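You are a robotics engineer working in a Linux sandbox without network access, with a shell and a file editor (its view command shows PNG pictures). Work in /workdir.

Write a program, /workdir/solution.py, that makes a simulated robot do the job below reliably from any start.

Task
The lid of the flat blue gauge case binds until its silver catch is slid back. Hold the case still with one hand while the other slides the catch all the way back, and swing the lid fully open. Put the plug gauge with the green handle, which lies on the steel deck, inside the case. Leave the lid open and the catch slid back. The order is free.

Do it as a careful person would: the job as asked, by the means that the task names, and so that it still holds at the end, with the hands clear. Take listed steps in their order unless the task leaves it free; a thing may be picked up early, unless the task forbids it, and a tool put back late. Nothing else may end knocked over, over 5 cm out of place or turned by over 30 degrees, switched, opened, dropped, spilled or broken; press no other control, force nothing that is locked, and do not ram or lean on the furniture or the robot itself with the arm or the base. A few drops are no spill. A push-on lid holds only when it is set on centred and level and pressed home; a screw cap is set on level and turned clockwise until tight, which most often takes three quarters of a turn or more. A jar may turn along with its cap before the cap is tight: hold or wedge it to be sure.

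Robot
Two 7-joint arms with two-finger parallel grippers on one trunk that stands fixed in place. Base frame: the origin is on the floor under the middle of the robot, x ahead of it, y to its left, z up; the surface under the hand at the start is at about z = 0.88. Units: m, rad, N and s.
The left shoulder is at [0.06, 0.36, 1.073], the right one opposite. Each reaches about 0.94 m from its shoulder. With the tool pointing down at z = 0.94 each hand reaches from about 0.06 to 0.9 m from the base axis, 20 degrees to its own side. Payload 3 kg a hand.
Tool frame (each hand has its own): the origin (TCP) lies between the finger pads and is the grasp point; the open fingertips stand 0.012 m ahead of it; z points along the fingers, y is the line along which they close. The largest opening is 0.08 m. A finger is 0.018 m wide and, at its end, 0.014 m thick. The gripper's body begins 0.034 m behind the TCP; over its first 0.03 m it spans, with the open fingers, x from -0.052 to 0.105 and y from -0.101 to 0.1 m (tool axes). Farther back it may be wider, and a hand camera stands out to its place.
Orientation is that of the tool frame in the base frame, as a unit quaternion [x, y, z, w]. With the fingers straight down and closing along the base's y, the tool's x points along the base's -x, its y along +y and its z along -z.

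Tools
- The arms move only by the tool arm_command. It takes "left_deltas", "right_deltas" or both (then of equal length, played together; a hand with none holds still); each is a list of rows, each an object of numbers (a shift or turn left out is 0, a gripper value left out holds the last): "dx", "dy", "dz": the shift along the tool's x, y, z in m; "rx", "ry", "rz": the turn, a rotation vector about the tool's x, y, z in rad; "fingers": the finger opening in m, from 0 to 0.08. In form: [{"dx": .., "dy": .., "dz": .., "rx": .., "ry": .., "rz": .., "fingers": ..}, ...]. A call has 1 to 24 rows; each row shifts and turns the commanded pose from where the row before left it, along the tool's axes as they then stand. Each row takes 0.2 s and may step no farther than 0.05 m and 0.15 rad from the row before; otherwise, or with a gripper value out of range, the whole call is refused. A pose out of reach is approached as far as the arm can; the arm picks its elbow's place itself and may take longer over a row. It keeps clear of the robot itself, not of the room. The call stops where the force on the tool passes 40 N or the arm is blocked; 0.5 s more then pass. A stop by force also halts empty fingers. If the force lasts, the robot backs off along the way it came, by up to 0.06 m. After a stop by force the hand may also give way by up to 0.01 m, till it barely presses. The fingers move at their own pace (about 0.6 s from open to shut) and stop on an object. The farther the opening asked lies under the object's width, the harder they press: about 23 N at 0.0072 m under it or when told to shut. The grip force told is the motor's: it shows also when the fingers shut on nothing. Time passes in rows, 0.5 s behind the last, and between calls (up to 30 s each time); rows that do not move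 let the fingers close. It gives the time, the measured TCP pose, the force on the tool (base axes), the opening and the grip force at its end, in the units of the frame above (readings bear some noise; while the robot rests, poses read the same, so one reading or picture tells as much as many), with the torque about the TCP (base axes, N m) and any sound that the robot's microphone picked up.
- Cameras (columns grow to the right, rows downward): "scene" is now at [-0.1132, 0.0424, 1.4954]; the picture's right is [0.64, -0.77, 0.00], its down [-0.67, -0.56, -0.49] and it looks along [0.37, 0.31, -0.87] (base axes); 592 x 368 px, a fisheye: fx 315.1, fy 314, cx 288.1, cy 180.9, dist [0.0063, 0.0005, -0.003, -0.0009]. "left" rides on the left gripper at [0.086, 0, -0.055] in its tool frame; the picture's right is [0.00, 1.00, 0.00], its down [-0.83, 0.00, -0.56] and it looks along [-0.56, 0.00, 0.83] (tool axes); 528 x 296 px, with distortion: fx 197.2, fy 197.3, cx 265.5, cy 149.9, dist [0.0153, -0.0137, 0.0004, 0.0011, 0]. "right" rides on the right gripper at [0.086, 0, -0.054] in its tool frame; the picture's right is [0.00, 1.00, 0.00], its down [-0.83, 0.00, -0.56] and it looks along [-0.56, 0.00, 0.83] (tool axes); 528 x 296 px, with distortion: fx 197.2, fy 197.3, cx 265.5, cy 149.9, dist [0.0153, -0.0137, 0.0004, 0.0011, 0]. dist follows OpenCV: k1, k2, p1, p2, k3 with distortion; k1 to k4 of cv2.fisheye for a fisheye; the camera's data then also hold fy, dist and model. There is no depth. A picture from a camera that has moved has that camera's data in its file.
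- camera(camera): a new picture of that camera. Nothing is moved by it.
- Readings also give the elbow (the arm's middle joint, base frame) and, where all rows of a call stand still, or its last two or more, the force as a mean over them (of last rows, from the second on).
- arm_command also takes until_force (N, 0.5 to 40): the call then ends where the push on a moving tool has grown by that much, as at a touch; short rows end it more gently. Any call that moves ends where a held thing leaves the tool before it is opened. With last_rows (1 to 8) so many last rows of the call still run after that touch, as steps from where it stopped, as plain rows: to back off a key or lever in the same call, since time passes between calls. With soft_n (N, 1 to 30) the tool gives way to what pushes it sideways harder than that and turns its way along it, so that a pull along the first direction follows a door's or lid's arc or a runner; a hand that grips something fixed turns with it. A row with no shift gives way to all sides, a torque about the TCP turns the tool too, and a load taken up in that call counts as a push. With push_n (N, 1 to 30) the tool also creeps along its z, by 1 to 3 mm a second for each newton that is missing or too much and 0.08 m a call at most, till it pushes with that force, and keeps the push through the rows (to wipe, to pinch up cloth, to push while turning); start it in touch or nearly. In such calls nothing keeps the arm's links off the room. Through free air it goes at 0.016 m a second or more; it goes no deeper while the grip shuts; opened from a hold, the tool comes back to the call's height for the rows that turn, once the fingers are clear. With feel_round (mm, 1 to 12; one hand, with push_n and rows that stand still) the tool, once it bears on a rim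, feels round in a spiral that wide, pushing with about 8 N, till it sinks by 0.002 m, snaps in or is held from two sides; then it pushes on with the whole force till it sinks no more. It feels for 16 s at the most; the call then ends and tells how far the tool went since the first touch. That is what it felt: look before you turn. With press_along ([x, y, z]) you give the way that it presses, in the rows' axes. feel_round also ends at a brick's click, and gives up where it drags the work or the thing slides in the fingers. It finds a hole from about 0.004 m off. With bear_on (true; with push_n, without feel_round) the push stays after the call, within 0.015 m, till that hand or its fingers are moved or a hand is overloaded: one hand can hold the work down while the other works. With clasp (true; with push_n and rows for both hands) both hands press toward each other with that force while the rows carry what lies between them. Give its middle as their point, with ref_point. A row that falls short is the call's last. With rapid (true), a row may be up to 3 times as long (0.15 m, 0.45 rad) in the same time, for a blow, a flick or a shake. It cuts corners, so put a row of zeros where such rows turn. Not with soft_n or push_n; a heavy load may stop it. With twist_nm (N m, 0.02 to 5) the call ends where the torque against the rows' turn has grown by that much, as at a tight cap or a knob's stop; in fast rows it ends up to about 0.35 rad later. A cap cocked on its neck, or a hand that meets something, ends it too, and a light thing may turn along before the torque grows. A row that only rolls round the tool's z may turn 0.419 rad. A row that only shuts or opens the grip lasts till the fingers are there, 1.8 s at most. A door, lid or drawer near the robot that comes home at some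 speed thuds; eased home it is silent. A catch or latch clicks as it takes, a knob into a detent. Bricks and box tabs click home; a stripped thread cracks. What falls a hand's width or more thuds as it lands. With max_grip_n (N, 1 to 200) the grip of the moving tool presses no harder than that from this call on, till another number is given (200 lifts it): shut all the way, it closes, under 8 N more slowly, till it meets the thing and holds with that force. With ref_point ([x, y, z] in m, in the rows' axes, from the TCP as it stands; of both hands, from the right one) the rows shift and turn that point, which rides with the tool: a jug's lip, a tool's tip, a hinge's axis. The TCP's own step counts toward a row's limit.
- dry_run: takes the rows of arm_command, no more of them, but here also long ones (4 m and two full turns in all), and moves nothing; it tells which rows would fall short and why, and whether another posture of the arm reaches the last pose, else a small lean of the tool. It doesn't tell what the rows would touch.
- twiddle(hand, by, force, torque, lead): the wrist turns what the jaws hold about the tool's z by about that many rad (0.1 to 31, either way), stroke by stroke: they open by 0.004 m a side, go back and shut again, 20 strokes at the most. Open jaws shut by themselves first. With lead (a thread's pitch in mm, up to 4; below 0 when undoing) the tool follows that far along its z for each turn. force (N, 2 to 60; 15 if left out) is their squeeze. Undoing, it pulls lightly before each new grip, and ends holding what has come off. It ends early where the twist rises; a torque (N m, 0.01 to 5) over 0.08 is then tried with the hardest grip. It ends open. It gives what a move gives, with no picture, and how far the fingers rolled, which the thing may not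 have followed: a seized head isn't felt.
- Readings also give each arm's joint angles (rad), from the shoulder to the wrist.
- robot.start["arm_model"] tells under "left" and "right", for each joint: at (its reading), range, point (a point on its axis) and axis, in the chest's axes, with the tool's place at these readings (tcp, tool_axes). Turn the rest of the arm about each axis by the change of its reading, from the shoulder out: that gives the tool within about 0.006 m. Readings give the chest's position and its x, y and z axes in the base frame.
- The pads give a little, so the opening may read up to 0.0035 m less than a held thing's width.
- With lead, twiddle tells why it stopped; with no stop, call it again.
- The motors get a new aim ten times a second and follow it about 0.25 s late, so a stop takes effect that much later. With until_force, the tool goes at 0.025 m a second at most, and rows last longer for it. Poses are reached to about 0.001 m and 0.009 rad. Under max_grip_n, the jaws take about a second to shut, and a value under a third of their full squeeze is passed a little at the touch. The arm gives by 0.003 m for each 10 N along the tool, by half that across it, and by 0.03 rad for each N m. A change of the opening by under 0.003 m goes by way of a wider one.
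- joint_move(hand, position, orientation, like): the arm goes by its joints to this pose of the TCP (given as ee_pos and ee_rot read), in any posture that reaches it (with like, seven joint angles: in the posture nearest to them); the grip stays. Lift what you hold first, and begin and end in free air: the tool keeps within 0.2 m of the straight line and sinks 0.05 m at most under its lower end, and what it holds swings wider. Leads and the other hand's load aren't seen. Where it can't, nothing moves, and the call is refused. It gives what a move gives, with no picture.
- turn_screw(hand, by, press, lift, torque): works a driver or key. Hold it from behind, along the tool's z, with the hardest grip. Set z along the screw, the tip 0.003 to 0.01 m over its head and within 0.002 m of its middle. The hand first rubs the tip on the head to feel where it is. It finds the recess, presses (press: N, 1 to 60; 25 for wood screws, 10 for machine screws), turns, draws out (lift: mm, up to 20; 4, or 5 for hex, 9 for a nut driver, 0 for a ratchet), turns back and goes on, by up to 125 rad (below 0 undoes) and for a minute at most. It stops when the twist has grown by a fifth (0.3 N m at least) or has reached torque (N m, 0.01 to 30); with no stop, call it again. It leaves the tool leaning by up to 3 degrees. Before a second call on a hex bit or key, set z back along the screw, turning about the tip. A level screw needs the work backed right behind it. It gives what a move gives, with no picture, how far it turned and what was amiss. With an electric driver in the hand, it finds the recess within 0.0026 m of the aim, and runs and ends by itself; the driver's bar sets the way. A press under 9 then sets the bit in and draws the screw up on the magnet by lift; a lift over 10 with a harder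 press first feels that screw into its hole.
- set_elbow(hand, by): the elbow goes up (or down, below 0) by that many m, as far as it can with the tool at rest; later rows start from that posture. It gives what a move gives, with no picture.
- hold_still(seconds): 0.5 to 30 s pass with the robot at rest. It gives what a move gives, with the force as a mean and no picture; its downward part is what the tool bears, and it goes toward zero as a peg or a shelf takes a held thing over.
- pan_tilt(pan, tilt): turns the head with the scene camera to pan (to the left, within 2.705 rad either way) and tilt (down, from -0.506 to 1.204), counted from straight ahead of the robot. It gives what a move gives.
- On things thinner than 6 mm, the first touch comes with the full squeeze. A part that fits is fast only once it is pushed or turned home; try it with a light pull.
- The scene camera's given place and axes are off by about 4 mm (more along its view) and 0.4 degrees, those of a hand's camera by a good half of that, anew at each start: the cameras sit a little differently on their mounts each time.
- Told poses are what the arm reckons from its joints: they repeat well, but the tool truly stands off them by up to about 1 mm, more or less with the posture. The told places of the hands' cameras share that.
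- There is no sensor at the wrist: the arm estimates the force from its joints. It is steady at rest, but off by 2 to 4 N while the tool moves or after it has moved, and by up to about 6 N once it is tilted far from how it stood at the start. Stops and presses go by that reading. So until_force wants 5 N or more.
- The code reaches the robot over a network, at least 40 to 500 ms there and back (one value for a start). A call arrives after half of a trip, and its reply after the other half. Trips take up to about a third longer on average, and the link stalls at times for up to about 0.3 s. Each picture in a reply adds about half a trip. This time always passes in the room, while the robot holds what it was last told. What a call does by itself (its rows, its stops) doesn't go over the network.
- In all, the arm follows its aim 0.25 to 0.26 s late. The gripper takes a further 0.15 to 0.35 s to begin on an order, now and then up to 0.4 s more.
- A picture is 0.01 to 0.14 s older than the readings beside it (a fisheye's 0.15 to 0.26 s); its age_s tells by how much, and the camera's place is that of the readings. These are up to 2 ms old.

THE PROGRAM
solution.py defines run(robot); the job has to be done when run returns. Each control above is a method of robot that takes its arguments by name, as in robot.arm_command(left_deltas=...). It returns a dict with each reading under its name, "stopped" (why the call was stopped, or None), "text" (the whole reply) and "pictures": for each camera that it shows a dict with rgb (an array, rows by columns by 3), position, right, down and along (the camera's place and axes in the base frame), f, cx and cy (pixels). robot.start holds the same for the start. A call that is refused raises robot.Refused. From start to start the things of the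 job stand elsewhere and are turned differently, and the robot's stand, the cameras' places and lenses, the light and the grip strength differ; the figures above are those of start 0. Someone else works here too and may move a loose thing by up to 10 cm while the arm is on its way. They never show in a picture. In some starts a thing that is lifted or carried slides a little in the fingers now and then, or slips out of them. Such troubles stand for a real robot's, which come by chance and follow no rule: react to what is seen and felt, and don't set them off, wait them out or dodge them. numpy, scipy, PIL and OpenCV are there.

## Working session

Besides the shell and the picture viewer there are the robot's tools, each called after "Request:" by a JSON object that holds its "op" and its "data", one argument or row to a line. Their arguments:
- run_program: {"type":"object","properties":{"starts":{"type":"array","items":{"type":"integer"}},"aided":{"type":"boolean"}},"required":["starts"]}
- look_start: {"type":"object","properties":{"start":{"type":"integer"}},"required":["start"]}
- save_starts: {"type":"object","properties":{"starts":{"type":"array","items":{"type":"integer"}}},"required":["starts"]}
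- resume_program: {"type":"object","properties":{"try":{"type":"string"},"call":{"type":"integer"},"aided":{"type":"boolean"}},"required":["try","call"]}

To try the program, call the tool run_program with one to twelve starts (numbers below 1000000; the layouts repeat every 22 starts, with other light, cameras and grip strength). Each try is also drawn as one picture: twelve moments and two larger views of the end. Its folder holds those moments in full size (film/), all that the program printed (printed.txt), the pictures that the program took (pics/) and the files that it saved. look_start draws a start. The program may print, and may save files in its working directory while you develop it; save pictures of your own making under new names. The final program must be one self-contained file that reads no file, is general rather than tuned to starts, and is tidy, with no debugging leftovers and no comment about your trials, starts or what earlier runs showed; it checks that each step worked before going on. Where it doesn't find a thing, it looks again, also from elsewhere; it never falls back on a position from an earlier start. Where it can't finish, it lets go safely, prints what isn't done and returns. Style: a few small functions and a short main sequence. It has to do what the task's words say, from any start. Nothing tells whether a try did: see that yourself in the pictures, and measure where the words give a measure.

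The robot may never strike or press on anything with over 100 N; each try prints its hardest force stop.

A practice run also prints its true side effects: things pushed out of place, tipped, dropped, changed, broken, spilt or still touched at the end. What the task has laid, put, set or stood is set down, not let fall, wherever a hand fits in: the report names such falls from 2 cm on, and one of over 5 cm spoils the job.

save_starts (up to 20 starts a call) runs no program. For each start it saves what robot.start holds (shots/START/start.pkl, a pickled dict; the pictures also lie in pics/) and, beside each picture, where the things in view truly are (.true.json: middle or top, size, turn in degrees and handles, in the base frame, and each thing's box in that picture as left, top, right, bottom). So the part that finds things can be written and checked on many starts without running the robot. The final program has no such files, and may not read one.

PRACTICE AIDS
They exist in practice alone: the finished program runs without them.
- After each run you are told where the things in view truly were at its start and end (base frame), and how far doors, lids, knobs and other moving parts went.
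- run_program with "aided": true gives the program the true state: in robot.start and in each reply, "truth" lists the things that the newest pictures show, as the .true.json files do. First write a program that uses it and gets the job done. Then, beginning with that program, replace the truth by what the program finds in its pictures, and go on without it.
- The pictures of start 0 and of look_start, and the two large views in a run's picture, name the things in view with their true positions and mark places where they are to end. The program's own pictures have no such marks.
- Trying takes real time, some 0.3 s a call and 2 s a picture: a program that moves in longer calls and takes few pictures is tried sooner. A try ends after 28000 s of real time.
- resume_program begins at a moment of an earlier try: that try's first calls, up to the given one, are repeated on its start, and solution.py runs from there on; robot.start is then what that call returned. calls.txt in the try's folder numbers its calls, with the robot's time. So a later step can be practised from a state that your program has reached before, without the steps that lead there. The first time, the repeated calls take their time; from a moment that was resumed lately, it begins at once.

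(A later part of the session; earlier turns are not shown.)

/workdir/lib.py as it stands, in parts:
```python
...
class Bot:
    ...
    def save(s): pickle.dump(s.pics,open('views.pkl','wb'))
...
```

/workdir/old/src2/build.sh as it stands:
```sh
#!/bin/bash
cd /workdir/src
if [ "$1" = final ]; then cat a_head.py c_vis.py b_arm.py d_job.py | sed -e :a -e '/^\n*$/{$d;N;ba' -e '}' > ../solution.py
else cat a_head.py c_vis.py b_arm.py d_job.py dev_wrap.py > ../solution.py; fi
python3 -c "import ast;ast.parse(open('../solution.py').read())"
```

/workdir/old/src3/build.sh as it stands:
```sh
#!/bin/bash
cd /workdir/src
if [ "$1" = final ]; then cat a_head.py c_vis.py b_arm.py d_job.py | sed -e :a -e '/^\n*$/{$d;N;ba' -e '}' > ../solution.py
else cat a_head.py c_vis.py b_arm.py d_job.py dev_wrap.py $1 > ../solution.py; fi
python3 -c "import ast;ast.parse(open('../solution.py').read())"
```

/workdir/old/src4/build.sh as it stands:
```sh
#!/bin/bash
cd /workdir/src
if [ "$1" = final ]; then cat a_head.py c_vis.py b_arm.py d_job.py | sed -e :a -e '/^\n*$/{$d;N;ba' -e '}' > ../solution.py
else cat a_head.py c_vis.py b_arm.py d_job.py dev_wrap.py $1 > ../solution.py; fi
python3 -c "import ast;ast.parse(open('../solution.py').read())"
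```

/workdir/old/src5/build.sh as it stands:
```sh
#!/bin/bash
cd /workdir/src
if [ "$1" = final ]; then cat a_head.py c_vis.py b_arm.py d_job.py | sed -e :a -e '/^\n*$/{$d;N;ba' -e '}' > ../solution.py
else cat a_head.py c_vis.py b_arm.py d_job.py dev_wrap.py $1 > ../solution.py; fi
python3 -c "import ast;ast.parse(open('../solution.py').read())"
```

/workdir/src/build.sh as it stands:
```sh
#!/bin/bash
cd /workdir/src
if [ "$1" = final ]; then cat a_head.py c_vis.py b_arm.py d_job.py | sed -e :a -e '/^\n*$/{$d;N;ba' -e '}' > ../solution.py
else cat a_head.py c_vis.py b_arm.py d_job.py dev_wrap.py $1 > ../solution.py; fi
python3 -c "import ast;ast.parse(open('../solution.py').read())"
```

View /workdir/pics/corr_030.png

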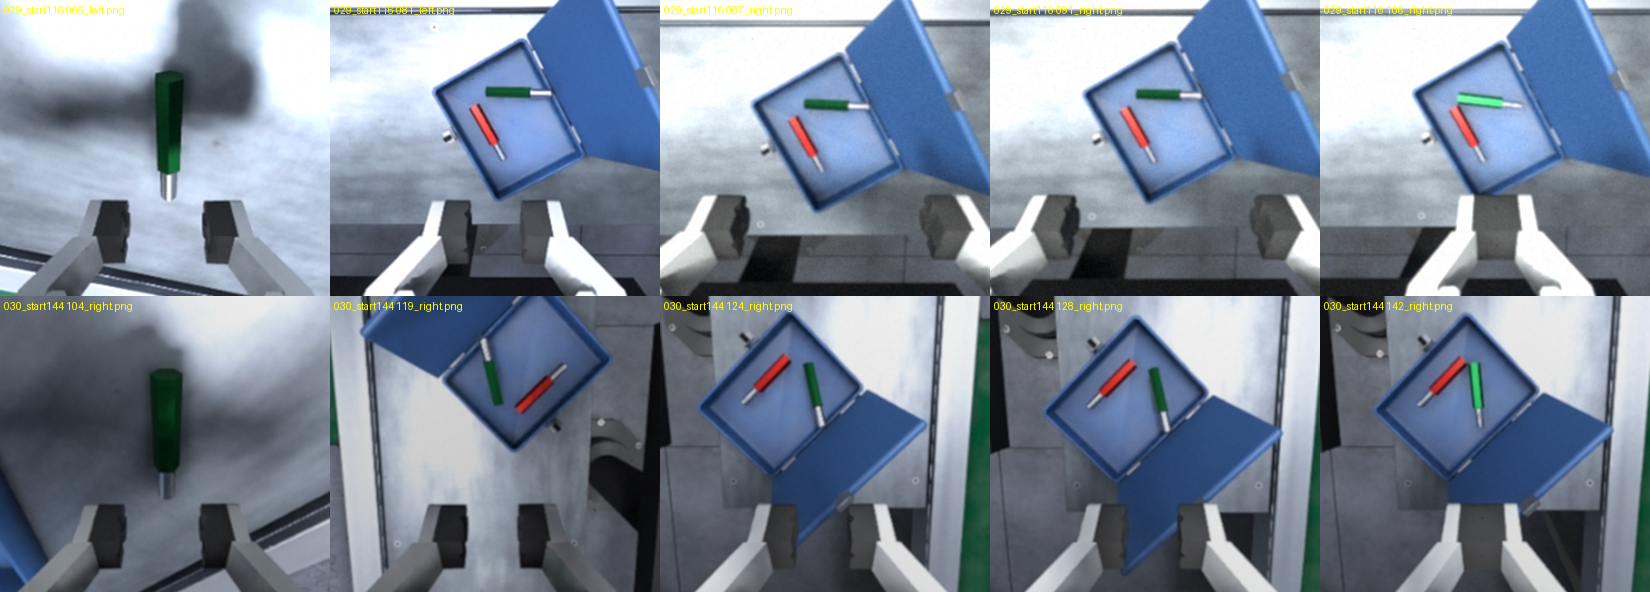

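Request:
{"op": "run_program", "data": {
  "starts": [134,136,137,140,147,151,154,155,162,166,176,177]
}}

```text
start 134: the program ran to its end; ended at 140 s after 80 calls; force stops 0; side effects: none; picture: runs/031_start134/film.png
truly, at the start (base frame, m): blue gauge case middle [0.495, -0.184, 0.894], turned -165.0 degrees; gauge case catch middle [0.427, -0.202, 0.905], slid to 0.0 (shut 0.0, open 0.022); gauge case lid middle [0.494, -0.185, 0.913], turned to -0.0 degrees (shut 0.0, open 105.0); green plug gauge middle [0.609, 0.236, 0.887], turned 11.0 degrees
truly, at the end (base frame, m): blue gauge case middle [0.499, -0.181, 0.894], turned -167.0 degrees; gauge case catch middle [0.426, -0.175, 0.905], slid to 0.022 (shut 0.0, open 0.022); gauge case lid middle [0.584, -0.162, 0.971], turned to 105.0 degrees (shut 0.0, open 105.0); green plug gauge middle [0.496, -0.14, 0.89], turned 72.0 degrees; belt emergency stop middle [0.505, 0.64, 0.961], slid to 0.0 (shut 0.0, open 0.008); belt speed dial middle [0.595, 0.64, 0.946], turned to 0.0 degrees (shut -90.0, open 90.0); right lane switch middle [0.595, 0.735, 0.943], turned to 0.0 degrees (shut -45.0, open 45.0)
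truly, parts that move: gauge case catch slides from 0 (shut) to 22 (open) mm: 0 at the start, 0 to 22 on the way, 22 at the end; gauge case lid turns from 0 (shut) to 105 (open) degrees: -0 at the start, -0 to 105 on the way, 105 at the end; belt emergency stop slides from 0 (shut) to 8 (open) mm: 0 at the start, 0 to 0 on the way, 0 at the end; belt speed dial turns from -90 (shut) to 90 (open) degrees: 0 at the start, 0 to 0 on the way, 0 at the end; right lane switch turns from -45 (shut) to 45 (open) degrees: 0 at the start, 0 to 0 on the way, 0 at the end
stow_gauge: the gauge has moved
Done.

start 136: the program ran to its end; ended at 114 s after 66 calls; force stops 0; side effects: none; picture: runs/031_start136/film.png
truly, at the start (base frame, m): blue gauge case middle [0.547, -0.09, 0.894], turned 143.0 degrees; gauge case catch middle [0.491, -0.048, 0.905], slid to 0.0 (shut 0.0, open 0.022); gauge case lid middle [0.546, -0.09, 0.913], turned to -0.0 degrees (shut 0.0, open 105.0); green plug gauge middle [0.62, 0.336, 0.887], turned -2.0 degrees; empty graphite tray middle [0.818, -0.22, 0.883], turned -180.0 degrees
truly, at the end (base frame, m): blue gauge case middle [0.553, -0.094, 0.894], turned 143.0 degrees; gauge case catch middle [0.51, -0.034, 0.905], slid to 0.022 (shut 0.0, open 0.022); gauge case lid middle [0.621, -0.147, 0.971], turned to 105.0 degrees (shut 0.0, open 105.0); green plug gauge middle [0.589, -0.071, 0.89], turned 22.0 degrees; belt emergency stop middle [0.505, 0.64, 0.961], slid to 0.0 (shut 0.0, open 0.008); belt speed dial middle [0.595, 0.64, 0.946], turned to 0.0 degrees (shut -90.0, open 90.0); right lane switch middle [0.595, 0.735, 0.943], turned to 0.0 degrees (shut -45.0, open 45.0)
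truly, parts that move: gauge case catch slides from 0 (shut) to 22 (open) mm: 0 at the start, 0 to 22 on the way, 22 at the end; gauge case lid turns from 0 (shut) to 105 (open) degrees: -0 at the start, -0 to 105 on the way, 105 at the end; belt emergency stop slides from 0 (shut) to 8 (open) mm: 0 at the start, 0 to 0 on the way, 0 at the end; belt speed dial turns from -90 (shut) to 90 (open) degrees: 0 at the start, 0 to 0 on the way, 0 at the end; right lane switch turns from -45 (shut) to 45 (open) degrees: 0 at the start, 0 to 0 on the way, 0 at the end
Done.

start 137: the program ran to its end; ended at 119 s after 67 calls; force stops 0; side effects: none; picture: runs/031_start137/film.png
truly, at the start (base frame, m): blue gauge case middle [0.488, -0.029, 0.894], turned 113.0 degrees; gauge case catch middle [0.46, 0.035, 0.905], slid to 0.0 (shut 0.0, open 0.022); gauge case lid middle [0.486, -0.028, 0.913], turned to -0.0 degrees (shut 0.0, open 105.0); green plug gauge middle [0.543, 0.563, 0.887], turned 19.0 degrees; empty graphite tray middle [0.818, -0.17, 0.883], turned -180.0 degrees
truly, at the end (base frame, m): blue gauge case middle [0.492, -0.032, 0.894], turned 113.0 degrees; gauge case catch middle [0.485, 0.041, 0.905], slid to 0.0212 (shut 0.0, open 0.022); gauge case lid middle [0.525, -0.112, 0.971], turned to 105.0 degrees (shut 0.0, open 105.0); green plug gauge middle [0.458, -0.057, 0.89], turned -126.0 degrees; belt emergency stop middle [0.505, 0.69, 0.961], slid to 0.0 (shut 0.0, open 0.008); belt speed dial middle [0.595, 0.69, 0.946], turned to 0.0 degrees (shut -90.0, open 90.0); right lane switch middle [0.595, 0.785, 0.943], turned to 0.0 degrees (shut -45.0, open 45.0)
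truly, parts that move: gauge case catch slides from 0 (shut) to 22 (open) mm: 0 at the start, 0 to 22 on the way, 21.2 at the end; gauge case lid turns from 0 (shut) to 105 (open) degrees: -0 at the start, -0 to 105 on the way, 105 at the end; belt emergency stop slides from 0 (shut) to 8 (open) mm: 0 at the start, 0 to 0 on the way, 0 at the end; belt speed dial turns from -90 (shut) to 90 (open) degrees: 0 at the start, 0 to 0 on the way, 0 at the end; right lane switch turns from -45 (shut) to 45 (open) degrees: 0 at the start, 0 to 0 on the way, 0 at the end; left lane switch turns from -45 (shut) to 45 (open) degrees: 0 at the start, 0 to 0 on the way, 0 at the end
Done.

start 140: the program ran to its end; ended at 154 s after 80 calls; force stops 0; side effects: none; picture: runs/031_start140/film.png
truly, at the start (base frame, m): blue gauge case middle [0.433, 0.2, 0.894], turned -129.0 degrees; gauge case catch middle [0.39, 0.146, 0.905], slid to 0.0 (shut 0.0, open 0.022); gauge case lid middle [0.433, 0.199, 0.913], turned to -0.0 degrees (shut 0.0, open 105.0); green plug gauge middle [0.608, 0.166, 0.887], turned 145.0 degrees
truly, at the end (base frame, m): blue gauge case middle [0.439, 0.21, 0.894], turned -130.0 degrees; gauge case catch middle [0.378, 0.17, 0.905], slid to 0.022 (shut 0.0, open 0.022); gauge case lid middle [0.495, 0.276, 0.971], turned to 105.0 degrees (shut 0.0, open 105.0); green plug gauge middle [0.481, 0.192, 0.89], turned 172.0 degrees; belt emergency stop middle [0.455, 0.74, 0.961], slid to 0.0 (shut 0.0, open 0.008); belt speed dial middle [0.545, 0.74, 0.946], turned to 0.0 degrees (shut -90.0, open 90.0); right lane switch middle [0.545, 0.835, 0.943], turned to 0.0 degrees (shut -45.0, open 45.0)
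truly, parts that move: gauge case catch slides from 0 (shut) to 22 (open) mm: 0 at the start, 0 to 22 on the way, 22 at the end; gauge case lid turns from 0 (shut) to 105 (open) degrees: -0 at the start, -0 to 105 on the way, 105 at the end; belt emergency stop slides from 0 (shut) to 8 (open) mm: 0 at the start, 0 to 0 on the way, 0 at the end; belt speed dial turns from -90 (shut) to 90 (open) degrees: 0 at the start, 0 to 0 on the way, 0 at the end; right lane switch turns from -45 (shut) to 45 (open) degrees: 0 at the start, 0 to 0 on the way, 0 at the end
free_gauge: the gauge lay in a tight spot
Done.

start 147: the program ran to its end; ended at 109 s after 67 calls; force stops 0; side effects: none; picture: runs/031_start147/film.png
truly, at the start (base frame, m): blue gauge case middle [0.515, -0.317, 0.894], turned -154.0 degrees; gauge case catch middle [0.452, -0.348, 0.905], slid to 0.0 (shut 0.0, open 0.022); gauge case lid middle [0.514, -0.319, 0.913], turned to -0.0 degrees (shut 0.0, open 105.0); green plug gauge middle [0.5, 0.216, 0.887], turned -62.0 degrees
truly, at the end (base frame, m): blue gauge case middle [0.519, -0.311, 0.894], turned -157.0 degrees; gauge case catch middle [0.447, -0.318, 0.905], slid to 0.022 (shut 0.0, open 0.022); gauge case lid middle [0.599, -0.278, 0.971], turned to 105.0 degrees (shut 0.0, open 105.0); green plug gauge middle [0.515, -0.27, 0.89], turned -98.0 degrees; belt emergency stop middle [0.455, 0.64, 0.961], slid to 0.0 (shut 0.0, open 0.008); belt speed dial middle [0.545, 0.64, 0.946], turned to 0.0 degrees (shut -90.0, open 90.0); right lane switch middle [0.545, 0.735, 0.943], turned to 0.0 degrees (shut -45.0, open 45.0); red plug gauge middle [0.494, -0.323, 0.89], turned -157.0 degrees;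 left lane switch middle [0.545, 0.815, 0.943], turned to 0.0 degrees (shut -45.0, open 45.0)
truly, parts that move: gauge case catch slides from 0 (shut) to 22 (open) mm: 0 at the start, 0 to 22 on the way, 22 at the end; gauge case lid turns from 0 (shut) to 105 (open) degrees: -0 at the start, -0 to 105 on the way, 105 at the end; belt emergency stop slides from 0 (shut) to 8 (open) mm: 0 at the start, 0 to 0 on the way, 0 at the end; belt speed dial turns from -90 (shut) to 90 (open) degrees: 0 at the start, 0 to 0 on the way, 0 at the end; right lane switch turns from -45 (shut) to 45 (open) degrees: 0 at the start, 0 to 0 on the way, 0 at the end; left lane switch turns from -45 (shut) to 45 (open) degrees: 0 at the start, 0 to 0 on the way, 0 at the end
Done.

start 151: the program ran to its end; ended at 136 s after 67 calls; force stops 0; side effects: none; picture: runs/031_start151/film.png
truly, at the start (base frame, m): blue gauge case middle [0.415, -0.223, 0.894], turned -4.0 degrees; gauge case catch middle [0.485, -0.228, 0.905], slid to 0.0 (shut 0.0, open 0.022); gauge case lid middle [0.416, -0.222, 0.913], turned to -0.0 degrees (shut 0.0, open 105.0); green plug gauge middle [0.417, 0.256, 0.887], turned 9.0 degrees
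truly, at the end (base frame, m): blue gauge case middle [0.401, -0.224, 0.894], turned -6.0 degrees; gauge case catch middle [0.469, -0.253, 0.905], slid to 0.022 (shut 0.0, open 0.022); gauge case lid middle [0.315, -0.214, 0.971], turned to 104.8 degrees (shut 0.0, open 105.0); green plug gauge middle [0.392, -0.184, 0.89], turned 117.0 degrees; belt emergency stop middle [0.455, 0.64, 0.961], slid to 0.0 (shut 0.0, open 0.008); belt speed dial middle [0.545, 0.64, 0.946], turned to 0.0 degrees (shut -90.0, open 90.0); right lane switch middle [0.545, 0.735, 0.943], turned to 0.0 degrees (shut -45.0, open 45.0); left lane switch middle [0.545, 0.815, 0.943], turned to 0.0 degrees (shut -45.0, open 45.0)
truly, parts that move: gauge case catch slides from 0 (shut) to 22 (open) mm: 0 at the start, 0 to 22 on the way, 22 at the end; gauge case lid turns from 0 (shut) to 105 (open) degrees: -0 at the start, -0 to 104.8 on the way, 104.8 at the end; belt emergency stop slides from 0 (shut) to 8 (open) mm: 0 at the start, 0 to 0 on the way, 0 at the end; belt speed dial turns from -90 (shut) to 90 (open) degrees: 0 at the start, 0 to 0 on the way, 0 at the end; right lane switch turns from -45 (shut) to 45 (open) degrees: 0 at the start, 0 to 0 on the way, 0 at the end; left lane switch turns from -45 (shut) to 45 (open) degrees: 0 at the start, 0 to 0 on the way, 0 at the end
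Done.

start 154: the program ran to its end; ended at 593 s after 311 calls; force stops 0; side effects: none; picture: runs/031_start154/film.png
truly, at the start (base frame, m): blue gauge case middle [0.465, 0.109, 0.894], turned -106.0 degrees; gauge case catch middle [0.446, 0.042, 0.905], slid to 0.0 (shut 0.0, open 0.022); gauge case lid middle [0.465, 0.107, 0.913], turned to -0.0 degrees (shut 0.0, open 105.0); green plug gauge middle [0.534, 0.398, 0.887], turned 35.0 degrees; empty graphite tray middle [0.768, -0.17, 0.883], turned -180.0 degrees; belt emergency stop middle [0.455, 0.69, 0.961], slid to 0.0 (shut 0.0, open 0.008); belt speed dial middle [0.545, 0.69, 0.946], turned to 0.0 degrees (shut -90.0, open 90.0)
truly, at the end (base frame, m): blue gauge case middle [0.479, 0.122, 0.894], turned -101.0 degrees; gauge case catch middle [0.444, 0.057, 0.905], slid to 0.022 (shut 0.0, open 0.022); gauge case lid middle [0.479, 0.121, 0.913], turned to -0.0 degrees (shut 0.0, open 105.0); belt emergency stop middle [0.455, 0.69, 0.961], slid to 0.0 (shut 0.0, open 0.008); belt speed dial middle [0.545, 0.69, 0.946], turned to 0.0 degrees (shut -90.0, open 90.0); right lane switch middle [0.545, 0.785, 0.943], turned to 0.0 degrees (shut -45.0, open 45.0)
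truly, parts that move: gauge case catch slides from 0 (shut) to 22 (open) mm: 0 at the start, 0 to 22 on the way, 22 at the end; gauge case lid turns from 0 (shut) to 105 (open) degrees: -0 at the start, -0 to 105 on the way, -0 at the end; belt emergency stop slides from 0 (shut) to 8 (open) mm: 0 at the start, 0 to 0 on the way, 0 at the end; belt speed dial turns from -90 (shut) to 90 (open) degrees: 0 at the start, 0 to 0 on the way, 0 at the end; right lane switch turns from -45 (shut) to 45 (open) degrees: 0 at the start, 0 to 0 on the way, 0 at the end; left lane switch turns from -45 (shut) to 45 (open) degrees: 0 at the start, 0 to 0 on the way, 0 at the end
slide_catch: the catch is not all the way back
stow_gauge: the gauge has moved
stow_gauge: the gauge does not lie wholly in the case
stow_gauge: no hand can get at the gauge
stow_gauge: no hand can get at the gauge
stow_gauge: something is in the way before the lid
stow_gauge: the lid is not fully open
survey: not found: gauge
survey: not found: gauge
survey: not found: gauge
survey: not found: gauge
Not done: stow gauge.

start 155: the program ran to its end; ended at 182 s after 99 calls; force stops 0; side effects: none; picture: runs/031_start155/film.png
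truly, at the start (base frame, m): blue gauge case middle [0.522, -0.135, 0.894], turned 8.0 degrees; gauge case catch middle [0.591, -0.126, 0.905], slid to 0.0 (shut 0.0, open 0.022); gauge case lid middle [0.523, -0.134, 0.913], turned to -0.0 degrees (shut 0.0, open 105.0); green plug gauge middle [0.619, 0.474, 0.887], turned -171.0 degrees; empty graphite tray middle [0.768, -0.12, 0.883], turned -180.0 degrees
truly, at the end (base frame, m): blue gauge case middle [0.515, -0.137, 0.894], turned 7.0 degrees; gauge case catch middle [0.587, -0.15, 0.905], slid to 0.022 (shut 0.0, open 0.022); gauge case lid middle [0.429, -0.147, 0.971], turned to 105.0 degrees (shut 0.0, open 105.0); green plug gauge middle [0.499, -0.1, 0.89], turned -52.0 degrees; belt emergency stop middle [0.455, 0.74, 0.961], slid to 0.0 (shut 0.0, open 0.008); belt speed dial middle [0.545, 0.74, 0.946], turned to 0.0 degrees (shut -90.0, open 90.0); right lane switch middle [0.545, 0.835, 0.943], turned to 0.0 degrees (shut -45.0, open 45.0)
truly, parts that move: gauge case catch slides from 0 (shut) to 22 (open) mm: 0 at the start, 0 to 22 on the way, 22 at the end; gauge case lid turns from 0 (shut) to 105 (open) degrees: -0 at the start, -0 to 105 on the way, 105 at the end; belt emergency stop slides from 0 (shut) to 8 (open) mm: 0 at the start, 0 to 0 on the way, 0 at the end; belt speed dial turns from -90 (shut) to 90 (open) degrees: 0 at the start, 0 to 0 on the way, 0 at the end; right lane switch turns from -45 (shut) to 45 (open) degrees: 0 at the start, 0 to 0 on the way, 0 at the end; left lane switch turns from -45 (shut) to 45 (open) degrees: 0 at the start, 0 to 0 on the way, 0 at the end
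free_gauge: the gauge lay in a tight spot
stow_gauge: stopped in row 11 (left hand): the held thing left the tool; the commanded pose is now the measured one
Done.

start 162: the program ran to its end; ended at 158 s after 80 calls; force stops 0; side effects: none; picture: runs/031_start162/film.png
truly, at the start (base frame, m): blue gauge case middle [0.433, 0.2, 0.894], turned -129.0 degrees; gauge case catch middle [0.39, 0.146, 0.905], slid to 0.0 (shut 0.0, open 0.022); gauge case lid middle [0.433, 0.199, 0.913], turned to -0.0 degrees (shut 0.0, open 105.0); green plug gauge middle [0.608, 0.166, 0.887], turned 145.0 degrees; belt emergency stop middle [0.455, 0.74, 0.961], slid to 0.0 (shut 0.0, open 0.008); belt speed dial middle [0.545, 0.74, 0.946], turned to 0.0 degrees (shut -90.0, open 90.0); right lane switch middle [0.545, 0.835, 0.943], turned to 0.0 degrees (shut -45.0, open 45.0); empty graphite tray middle [0.768, -0.12, 0.883], turned -180.0 degrees
truly, at the end (base frame, m): blue gauge case middle [0.439, 0.208, 0.894], turned -130.0 degrees; gauge case catch middle [0.377, 0.169, 0.905], slid to 0.022 (shut 0.0, open 0.022); gauge case lid middle [0.495, 0.274, 0.971], turned to 104.8 degrees (shut 0.0, open 105.0); green plug gauge middle [0.476, 0.187, 0.89], turned 170.0 degrees; belt emergency stop middle [0.455, 0.74, 0.961], slid to 0.0 (shut 0.0, open 0.008); belt speed dial middle [0.545, 0.74, 0.946], turned to 0.0 degrees (shut -90.0, open 90.0); right lane switch middle [0.545, 0.835, 0.943], turned to 0.0 degrees (shut -45.0, open 45.0)
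truly, parts that move: gauge case catch slides from 0 (shut) to 22 (open) mm: 0 at the start, 0 to 22 on the way, 22 at the end; gauge case lid turns from 0 (shut) to 105 (open) degrees: -0 at the start, -0 to 104.8 on the way, 104.8 at the end; belt emergency stop slides from 0 (shut) to 8 (open) mm: 0 at the start, 0 to 0 on the way, 0 at the end; belt speed dial turns from -90 (shut) to 90 (open) degrees: 0 at the start, 0 to 0 on the way, 0 at the end; right lane switch turns from -45 (shut) to 45 (open) degrees: 0 at the start, 0 to 0 on the way, 0 at the end
free_gauge: the gauge lay in a tight spot
Done.

start 166: the program ran to its end; ended at 113 s after 66 calls; force stops 0; side effects: none; picture: runs/031_start166/film.png
truly, at the start (base frame, m): blue gauge case middle [0.436, -0.38, 0.894], turned 135.0 degrees; gauge case catch middle [0.387, -0.331, 0.905], slid to 0.0 (shut 0.0, open 0.022); gauge case lid middle [0.435, -0.38, 0.913], turned to -0.0 degrees (shut 0.0, open 105.0); green plug gauge middle [0.39, -0.002, 0.887], turned -77.0 degrees; empty graphite tray middle [0.768, -0.17, 0.883], turned -180.0 degrees
truly, at the end (base frame, m): blue gauge case middle [0.444, -0.387, 0.894], turned 134.0 degrees; gauge case catch middle [0.411, -0.321, 0.905], slid to 0.022 (shut 0.0, open 0.022); gauge case lid middle [0.503, -0.449, 0.971], turned to 104.6 degrees (shut 0.0, open 105.0); green plug gauge middle [0.479, -0.365, 0.89], turned -167.0 degrees; belt emergency stop middle [0.455, 0.69, 0.961], slid to 0.0 (shut 0.0, open 0.008); belt speed dial middle [0.545, 0.69, 0.946], turned to 0.0 degrees (shut -90.0, open 90.0); red plug gauge middle [0.424, -0.366, 0.89], turned 134.0 degrees; right lane switch middle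 [0.545, 0.785, 0.943], turned to 0.0 degrees (shut -45.0, open 45.0)
truly, parts that move: gauge case catch slides from 0 (shut) to 22 (open) mm: 0 at the start, 0 to 22 on the way, 22 at the end; gauge case lid turns from 0 (shut) to 105 (open) degrees: -0 at the start, -0 to 104.6 on the way, 104.6 at the end; belt emergency stop slides from 0 (shut) to 8 (open) mm: 0 at the start, 0 to 0 on the way, 0 at the end; belt speed dial turns from -90 (shut) to 90 (open) degrees: 0 at the start, 0 to 0 on the way, 0 at the end; right lane switch turns from -45 (shut) to 45 (open) degrees: 0 at the start, 0 to 0 on the way, 0 at the end
Done.

start 176: the program ran to its end; ended at 183 s after 94 calls; force stops 0; side effects: none; picture: runs/031_start176/film.png
truly, at the start (base frame, m): blue gauge case middle [0.465, 0.109, 0.894], turned -106.0 degrees; gauge case catch middle [0.446, 0.042, 0.905], slid to 0.0 (shut 0.0, open 0.022); gauge case lid middle [0.465, 0.107, 0.913], turned to -0.0 degrees (shut 0.0, open 105.0); green plug gauge middle [0.534, 0.398, 0.887], turned 35.0 degrees; belt emergency stop middle [0.455, 0.69, 0.961], slid to 0.0 (shut 0.0, open 0.008); empty graphite tray middle [0.768, -0.17, 0.883], turned -180.0 degrees; belt speed dial middle [0.545, 0.69, 0.946], turned to 0.0 degrees (shut -90.0, open 90.0)
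truly, at the end (base frame, m): blue gauge case middle [0.466, 0.116, 0.894], turned -107.0 degrees; gauge case catch middle [0.425, 0.056, 0.905], slid to 0.022 (shut 0.0, open 0.022); gauge case lid middle [0.492, 0.199, 0.971], turned to 105.0 degrees (shut 0.0, open 105.0); green plug gauge middle [0.506, 0.115, 0.89], turned -166.0 degrees; belt emergency stop middle [0.455, 0.69, 0.961], slid to 0.0 (shut 0.0, open 0.008); belt speed dial middle [0.545, 0.69, 0.946], turned to 0.0 degrees (shut -90.0, open 90.0); right lane switch middle [0.545, 0.785, 0.943], turned to 0.0 degrees (shut -45.0, open 45.0)
truly, parts that move: gauge case catch slides from 0 (shut) to 22 (open) mm: 0 at the start, 0 to 22 on the way, 22 at the end; gauge case lid turns from 0 (shut) to 105 (open) degrees: -0 at the start, -0 to 105 on the way, 105 at the end; belt emergency stop slides from 0 (shut) to 8 (open) mm: 0 at the start, 0 to 0 on the way, 0 at the end; belt speed dial turns from -90 (shut) to 90 (open) degrees: 0 at the start, 0 to 0 on the way, 0 at the end; right lane switch turns from -45 (shut) to 45 (open) degrees: 0 at the start, 0 to 0 on the way, 0 at the end
stow_gauge: the gauge has moved
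stow_gauge: the gauge lay in a tight spot
Done.

start 177: the program ran to its end; ended at 179 s after 81 calls; force stops 0; side effects: none; picture: runs/031_start177/film.png
truly, at the start (base frame, m): blue gauge case middle [0.522, -0.135, 0.894], turned 8.0 degrees; gauge case catch middle [0.591, -0.126, 0.905], slid to 0.0 (shut 0.0, open 0.022); gauge case lid middle [0.523, -0.134, 0.913], turned to -0.0 degrees (shut 0.0, open 105.0); green plug gauge middle [0.619, 0.474, 0.887], turned -171.0 degrees
truly, at the end (base frame, m): blue gauge case middle [0.51, -0.138, 0.894], turned 6.0 degrees; gauge case catch middle [0.582, -0.153, 0.905], slid to 0.022 (shut 0.0, open 0.022); gauge case lid middle [0.424, -0.147, 0.971], turned to 105.0 degrees (shut 0.0, open 105.0); green plug gauge middle [0.493, -0.1, 0.89], turned 127.0 degrees; belt emergency stop middle [0.455, 0.74, 0.961], slid to 0.0 (shut 0.0, open 0.008); belt speed dial middle [0.545, 0.74, 0.946], turned to 0.0 degrees (shut -90.0, open 90.0); right lane switch middle [0.545, 0.835, 0.943], turned to 0.0 degrees (shut -45.0, open 45.0)
truly, parts that move: gauge case catch slides from 0 (shut) to 22 (open) mm: 0 at the start, 0 to 22 on the way, 22 at the end; gauge case lid turns from 0 (shut) to 105 (open) degrees: -0 at the start, -0 to 105 on the way, 105 at the end; belt emergency stop slides from 0 (shut) to 8 (open) mm: 0 at the start, 0 to 0 on the way, 0 at the end; belt speed dial turns from -90 (shut) to 90 (open) degrees: 0 at the start, 0 to 0 on the way, 0 at the end; right lane switch turns from -45 (shut) to 45 (open) degrees: 0 at the start, 0 to 0 on the way, 0 at the end; left lane switch turns from -45 (shut) to 45 (open) degrees: 0 at the start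, 0 to 0 on the way, 0 at the end
free_gauge: the gauge lay in a tight spot
Done.
```

View /workdir/runs/031_start154/film.png

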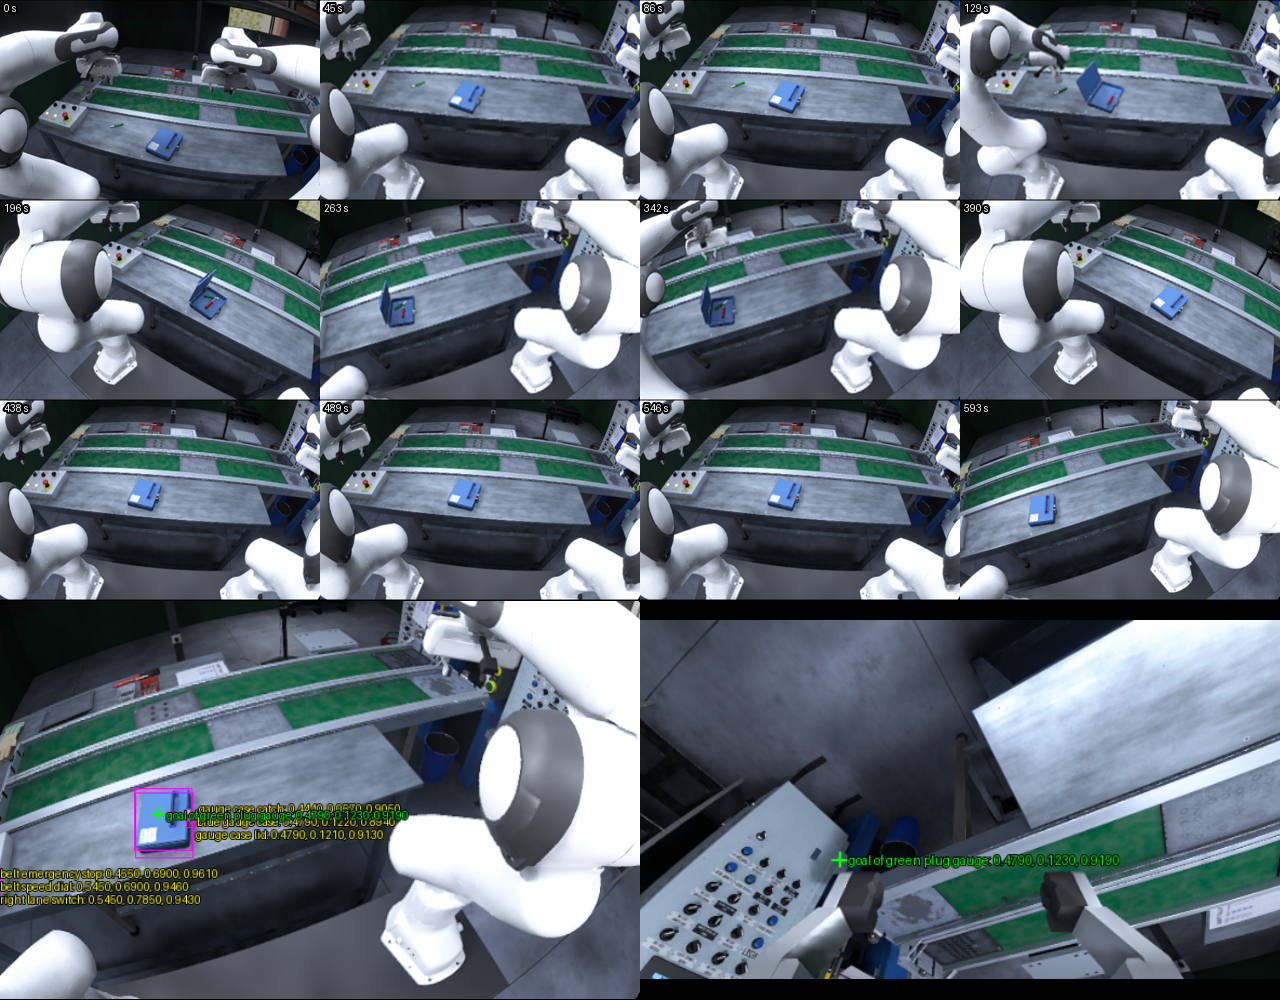

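```bash
cd /workdir; ls runs/031_start154/pics/*.png | xargs -n1 basename | tr '\n' ' '; python - <<'EOF'
from PIL import Image, ImageDraw
import glob
W,H=264,200
fs=[f for f in sorted(glob.glob('runs/031_start154/pics/*.png')) if 'scene' not in f][2:32]
sheet=Image.new('RGB',(6*W,5*H))
for i,f in enumerate(fs):
    im=Image.open(f).convert('RGB'); w,h=im.size
    im=im.crop((w//2-185,0,w//2+185,280)).resize((W,H),Image.LANCZOS)
    ImageDraw.Draw(im).text((4,4),f.split('/')[-1],fill=(255,255,0))
    sheet.paste(im,(i%6*W,i//6*H))
sheet.save('pics/s154.png')
EOF
```

```text
000_left.png 000_right.png 000_scene.png 005_scene.png 009_left.png 011_left.png 019_right.png 026_right.png 035_scene.png 038_left.png 041_left.png 049_right.png 056_right.png 065_scene.png 067_scene.png 071_left.png 073_left.png 082_left.png 086_scene.png 088_left.png 093_left.png 096_left.png 101_scene.png 103_left.png 108_left.png 110_left.png 128_left.png 131_scene.png 133_scene.png 135_scene.png 137_right.png 141_right.png 144_right.png 148_left.png 151_left.png 155_scene.png 157_scene.png 159_scene.png 161_right.png 164_right.png 168_left.png 171_left.png 175_left.png 178_scene.png 180_scene.png 182_scene.png 184_right.png 188_right.png 191_right.png 198_scene.png 200_scene.png 202_scene.png 204_left.png 207_left.png 211_left.png 214_right.png 217_right.png 221_left.png 225_left.png 227_left.png 235_left.png 238_scene.png 240_scene.png 242_scene.png 244_left.png 247_right.png 250_left.png 254_right.png 257_right.png 260_left.png 263_left.png 267_scene.png 269_scene.png 271_scene.png 273_left.png 276_right.png 279_left.png 283_right.png 286_right.png 289_left.png 292_left.png 295_scene.png 297_scene.png 299_scene.png 301_right.png 304_right.png 307_right.png 310_right.png 314_right.png 317_left.png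 320_left.png 323_scene.png 325_scene.png 327_scene.png 329_left.png 332_right.png 335_left.png 338_right.png 341_right.png 345_left.png 348_left.png 
```

View /workdir/pics/s154.png

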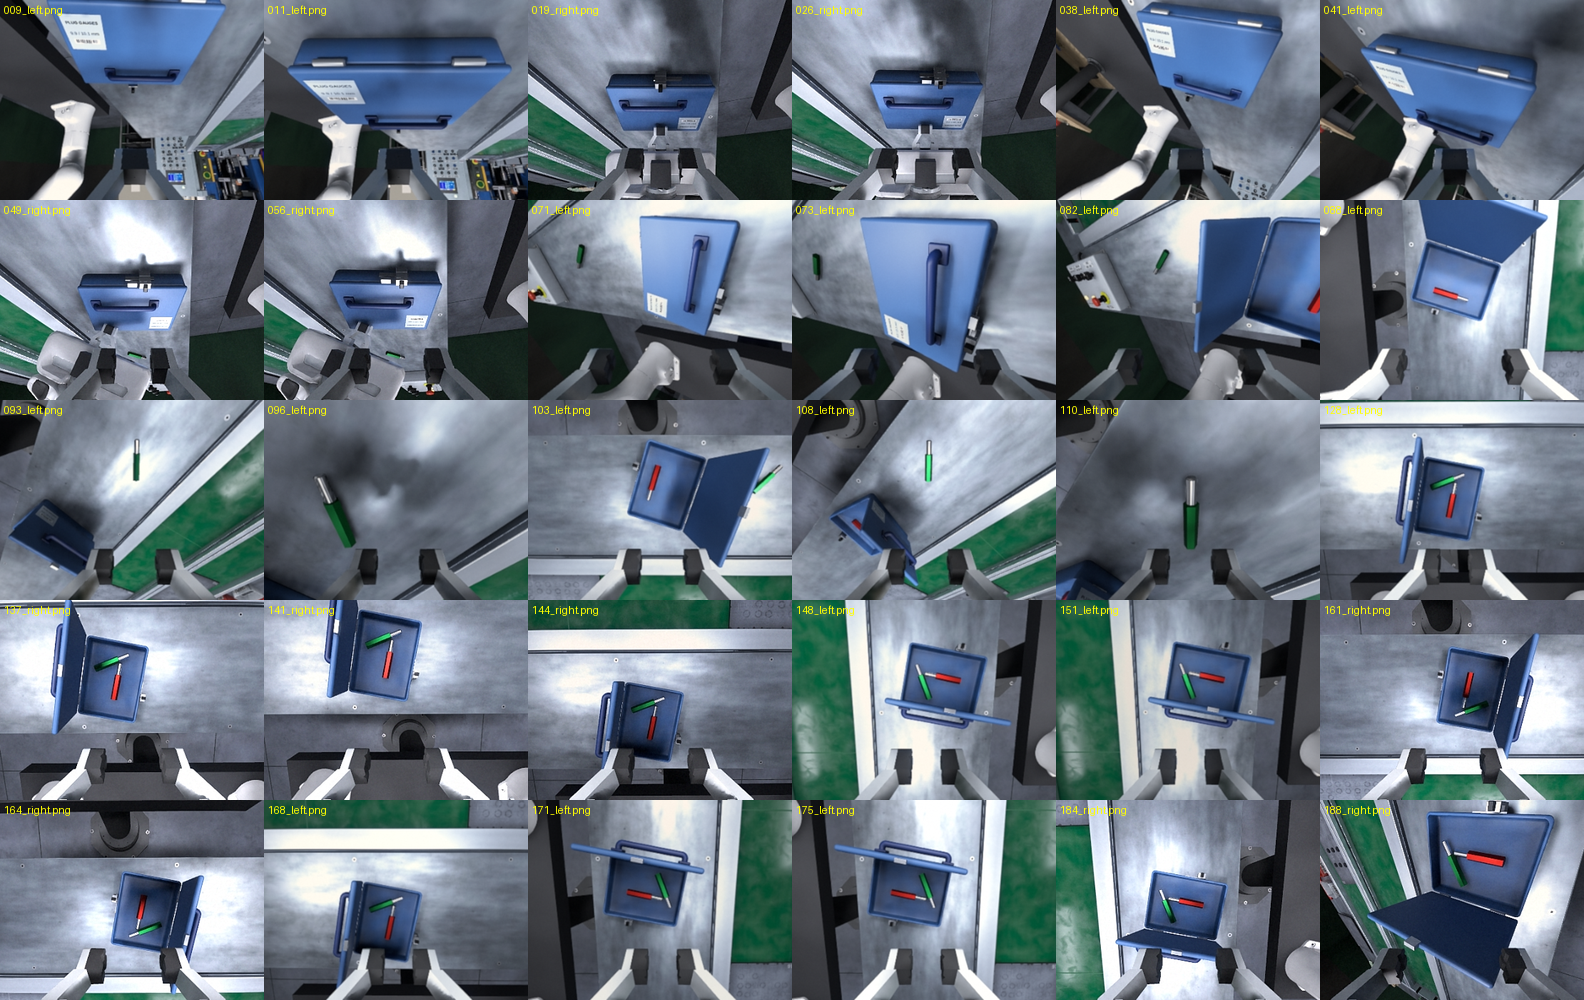

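```bash
cd /workdir; cp solution.py old/solution_031.py; cp -r src old/src6; src/build.sh; sed -n 75,115p runs/031_start154/calls.txt | tr '\n' ';'
```

```text
75 125.8 s camera;76 128.5 s arm_command;77 128.7 s camera;78 130.0 s arm_command;79 131.4 s arm_command;80 133.7 s joint_move;81 134.8 s pan_tilt;82 134.9 s camera;83 140.2 s joint_move;84 140.3 s camera;85 143.7 s joint_move;86 144.8 s arm_command;87 148.4 s joint_move;88 148.5 s camera;89 151.1 s arm_command;90 151.3 s camera;91 153.1 s arm_command;92 155.6 s arm_command;93 157.0 s arm_command;94 162.6 s arm_command;95 168.0 s arm_command;96 170.3 s arm_command;97 171.1 s arm_command;98 174.2 s arm_command;99 175.8 s arm_command;100 177.1 s arm_command;101 178.5 s arm_command;102 183.9 s joint_move;103 187.7 s joint_move;104 187.8 s camera;105 192.0 s joint_move;106 193.1 s pan_tilt;107 193.2 s camera;108 195.6 s pan_tilt;109 195.7 s camera;110 198.2 s pan_tilt;111 198.3 s camera;112 202.5 s joint_move;113 202.7 s camera;114 207.3 s joint_move;115 210.9 s joint_move;
```

Request:
{"op": "run_program", "data": {
  "starts": [154],
  "aided": true
}}

```text
start 154: the program ran to its end; ended at 129 s after 67 calls; force stops 0; side effects: none; picture: runs/032_start154/film.png
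truly, at the start (base frame, m): blue gauge case middle [0.465, 0.109, 0.894], turned -106.0 degrees; gauge case catch middle [0.446, 0.042, 0.905], slid to 0.0 (shut 0.0, open 0.022); gauge case lid middle [0.465, 0.107, 0.913], turned to -0.0 degrees (shut 0.0, open 105.0); green plug gauge middle [0.534, 0.398, 0.887], turned 35.0 degrees; empty graphite tray middle [0.768, -0.17, 0.883], turned -180.0 degrees; belt emergency stop middle [0.455, 0.69, 0.961], slid to 0.0 (shut 0.0, open 0.008); belt speed dial middle [0.545, 0.69, 0.946], turned to 0.0 degrees (shut -90.0, open 90.0)
truly, at the end (base frame, m): blue gauge case middle [0.467, 0.115, 0.894], turned -107.0 degrees; gauge case catch middle [0.426, 0.054, 0.905], slid to 0.022 (shut 0.0, open 0.022); gauge case lid middle [0.492, 0.197, 0.971], turned to 105.0 degrees (shut 0.0, open 105.0); green plug gauge middle [0.511, 0.109, 0.89], turned -166.0 degrees; belt emergency stop middle [0.455, 0.69, 0.961], slid to 0.0 (shut 0.0, open 0.008); belt speed dial middle [0.545, 0.69, 0.946], turned to 0.0 degrees (shut -90.0, open 90.0); right lane switch middle [0.545, 0.785, 0.943], turned to 0.0 degrees (shut -45.0, open 45.0)
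truly, parts that move: gauge case catch slides from 0 (shut) to 22 (open) mm: 0 at the start, 0 to 22 on the way, 22 at the end; gauge case lid turns from 0 (shut) to 105 (open) degrees: -0 at the start, -0 to 105 on the way, 105 at the end; belt emergency stop slides from 0 (shut) to 8 (open) mm: 0 at the start, 0 to 0 on the way, 0 at the end; belt speed dial turns from -90 (shut) to 90 (open) degrees: 0 at the start, 0 to 0 on the way, 0 at the end; right lane switch turns from -45 (shut) to 45 (open) degrees: 0 at the start, 0 to 0 on the way, 0 at the end
Done.
```

```bash
cd /workdir; cat > solution.py <<'EOF'
import pickle
def run(robot):
    s=robot.start
    print({k:s[k] for k in ('time_s','left_ee_pos','left_ee_rot','left_joint angles','left_elbow','left_force','left_gripper_width','stopped') if k in s})
    for cam in ('scene','right'):
        r=robot.camera(camera=cam)
        print(cam,[(t['name'][:15],t['centre'],t.get('yaw',t.get('now'))) for t in r.get('truth',[]) if 'gauge' in t['name']])
EOF
```

```text
(no output)
```

Request:
{"op": "resume_program", "data": {
  "try": "031_start154",
  "call": 94,
  "aided": true
}}

```text
start 154: the program ran to its end; ended at 163 s after 2 calls; force stops 0; side effects: plug gauge green is still touched; picture: runs/033_start154/film.png
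truly, at the start (base frame, m): blue gauge case middle [0.465, 0.109, 0.894], turned -106.0 degrees; gauge case catch middle [0.446, 0.042, 0.905], slid to 0.0 (shut 0.0, open 0.022); gauge case lid middle [0.465, 0.107, 0.913], turned to -0.0 degrees (shut 0.0, open 105.0); green plug gauge middle [0.534, 0.398, 0.887], turned 35.0 degrees; empty graphite tray middle [0.768, -0.17, 0.883], turned -180.0 degrees; belt emergency stop middle [0.455, 0.69, 0.961], slid to 0.0 (shut 0.0, open 0.008); belt speed dial middle [0.545, 0.69, 0.946], turned to 0.0 degrees (shut -90.0, open 90.0)
truly, at the end (base frame, m): blue gauge case middle [0.468, 0.115, 0.894], turned -107.0 degrees; gauge case catch middle [0.426, 0.055, 0.905], slid to 0.022 (shut 0.0, open 0.022); gauge case lid middle [0.495, 0.197, 0.971], turned to 105.0 degrees (shut 0.0, open 105.0); green plug gauge middle [0.568, 0.353, 0.933], turned -107.0 degrees; red plug gauge middle [0.46, 0.088, 0.89], turned -107.0 degrees; belt speed dial middle [0.545, 0.69, 0.946], turned to 0.0 degrees (shut -90.0, open 90.0); belt emergency stop middle [0.455, 0.69, 0.961], slid to 0.0 (shut 0.0, open 0.008); right lane switch middle [0.545, 0.785, 0.943], turned to 0.0 degrees (shut -45.0, open 45.0)
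truly, parts that move: gauge case catch slides from 0 (shut) to 22 (open) mm: 0 at the start, 0 to 22 on the way, 22 at the end; gauge case lid turns from 0 (shut) to 105 (open) degrees: -0 at the start, -0 to 105 on the way, 105 at the end; belt emergency stop slides from 0 (shut) to 8 (open) mm: 0 at the start, 0 to 0 on the way, 0 at the end; belt speed dial turns from -90 (shut) to 90 (open) degrees: 0 at the start, 0 to 0 on the way, 0 at the end; right lane switch turns from -45 (shut) to 45 (open) degrees: 0 at the start, 0 to 0 on the way, 0 at the end
{'time_s': 162.4, 'left_ee_pos': [0.5642, 0.3533, 0.9402], 'left_ee_rot': [0.989, -0.15, 0.001, -0.002], 'left_joint angles': [1.218, 0.175, -1.201, 2.361, 0.239, 0.728, -3.602], 'left_elbow': [0.161, 0.308, 1.379], 'left_force': [0.1, -0.2, -0.9], 'left_gripper_width': 0.0135, 'stopped': None}
scene [('blue gauge case', [0.468, 0.115, 0.894], -107.0), ('gauge case catc', [0.426, 0.055, 0.905], 0.022), ('gauge case lid', [0.495, 0.197, 0.971], 105.0), ('green plug gaug', [0.568, 0.353, 0.933], -107.0), ('red plug gauge', [0.46, 0.088, 0.89], -107.0)]
right [('blue gauge case', [0.468, 0.115, 0.894], -107.0), ('gauge case catc', [0.426, 0.055, 0.905], 0.022), ('gauge case lid', [0.495, 0.197, 0.971], 105.0), ('green plug gaug', [0.568, 0.353, 0.933], -107.0), ('red plug gauge', [0.46, 0.088, 0.89], -107.0)]
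```

Request:
{"op": "resume_program", "data": {
  "try": "031_start154",
  "call": 95,
  "aided": true
}}

```text
start 154: the program ran to its end; ended at 168 s after 2 calls; force stops 0; side effects: plug gauge green is still touched; picture: runs/034_start154/film.png
truly, at the start (base frame, m): blue gauge case middle [0.465, 0.109, 0.894], turned -106.0 degrees; gauge case catch middle [0.446, 0.042, 0.905], slid to 0.0 (shut 0.0, open 0.022); gauge case lid middle [0.465, 0.107, 0.913], turned to -0.0 degrees (shut 0.0, open 105.0); green plug gauge middle [0.534, 0.398, 0.887], turned 35.0 degrees; empty graphite tray middle [0.768, -0.17, 0.883], turned -180.0 degrees; belt emergency stop middle [0.455, 0.69, 0.961], slid to 0.0 (shut 0.0, open 0.008); belt speed dial middle [0.545, 0.69, 0.946], turned to 0.0 degrees (shut -90.0, open 90.0)
truly, at the end (base frame, m): blue gauge case middle [0.468, 0.115, 0.894], turned -107.0 degrees; gauge case catch middle [0.426, 0.055, 0.905], slid to 0.022 (shut 0.0, open 0.022); gauge case lid middle [0.495, 0.197, 0.971], turned to 105.0 degrees (shut 0.0, open 105.0); green plug gauge middle [0.556, 0.076, 0.932], turned -137.0 degrees; red plug gauge middle [0.46, 0.088, 0.89], turned -107.0 degrees; empty graphite tray middle [0.768, -0.17, 0.883], turned -180.0 degrees
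truly, parts that move: gauge case catch slides from 0 (shut) to 22 (open) mm: 0 at the start, 0 to 22 on the way, 22 at the end; gauge case lid turns from 0 (shut) to 105 (open) degrees: -0 at the start, -0 to 105 on the way, 105 at the end; belt emergency stop slides from 0 (shut) to 8 (open) mm: 0 at the start, 0 to 0 on the way, 0 at the end; belt speed dial turns from -90 (shut) to 90 (open) degrees: 0 at the start, 0 to 0 on the way, 0 at the end; right lane switch turns from -45 (shut) to 45 (open) degrees: 0 at the start, 0 to 0 on the way, 0 at the end
{'time_s': 167.8, 'left_ee_pos': [0.5529, 0.0789, 0.9399], 'left_ee_rot': [0.917, -0.399, 0.001, -0.001], 'left_joint angles': [1.119, 0.274, -0.614, 2.136, 0.218, 0.789, -3.595], 'left_elbow': [0.168, 0.246, 1.359], 'left_force': [-1.7, 0.1, -1.1], 'left_gripper_width': 0.0135, 'stopped': None}
scene [('blue gauge case', [0.468, 0.115, 0.894], -107.0), ('gauge case catc', [0.426, 0.055, 0.905], 0.022), ('gauge case lid', [0.495, 0.197, 0.971], 105.0), ('green plug gaug', [0.556, 0.077, 0.932], -137.0), ('red plug gauge', [0.46, 0.088, 0.89], -107.0)]
right [('blue gauge case', [0.468, 0.115, 0.894], -107.0), ('gauge case catc', [0.426, 0.055, 0.905], 0.022), ('gauge case lid', [0.495, 0.197, 0.971], 105.0), ('green plug gaug', [0.556, 0.076, 0.932], -137.0), ('red plug gauge', [0.46, 0.088, 0.89], -107.0)]
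```

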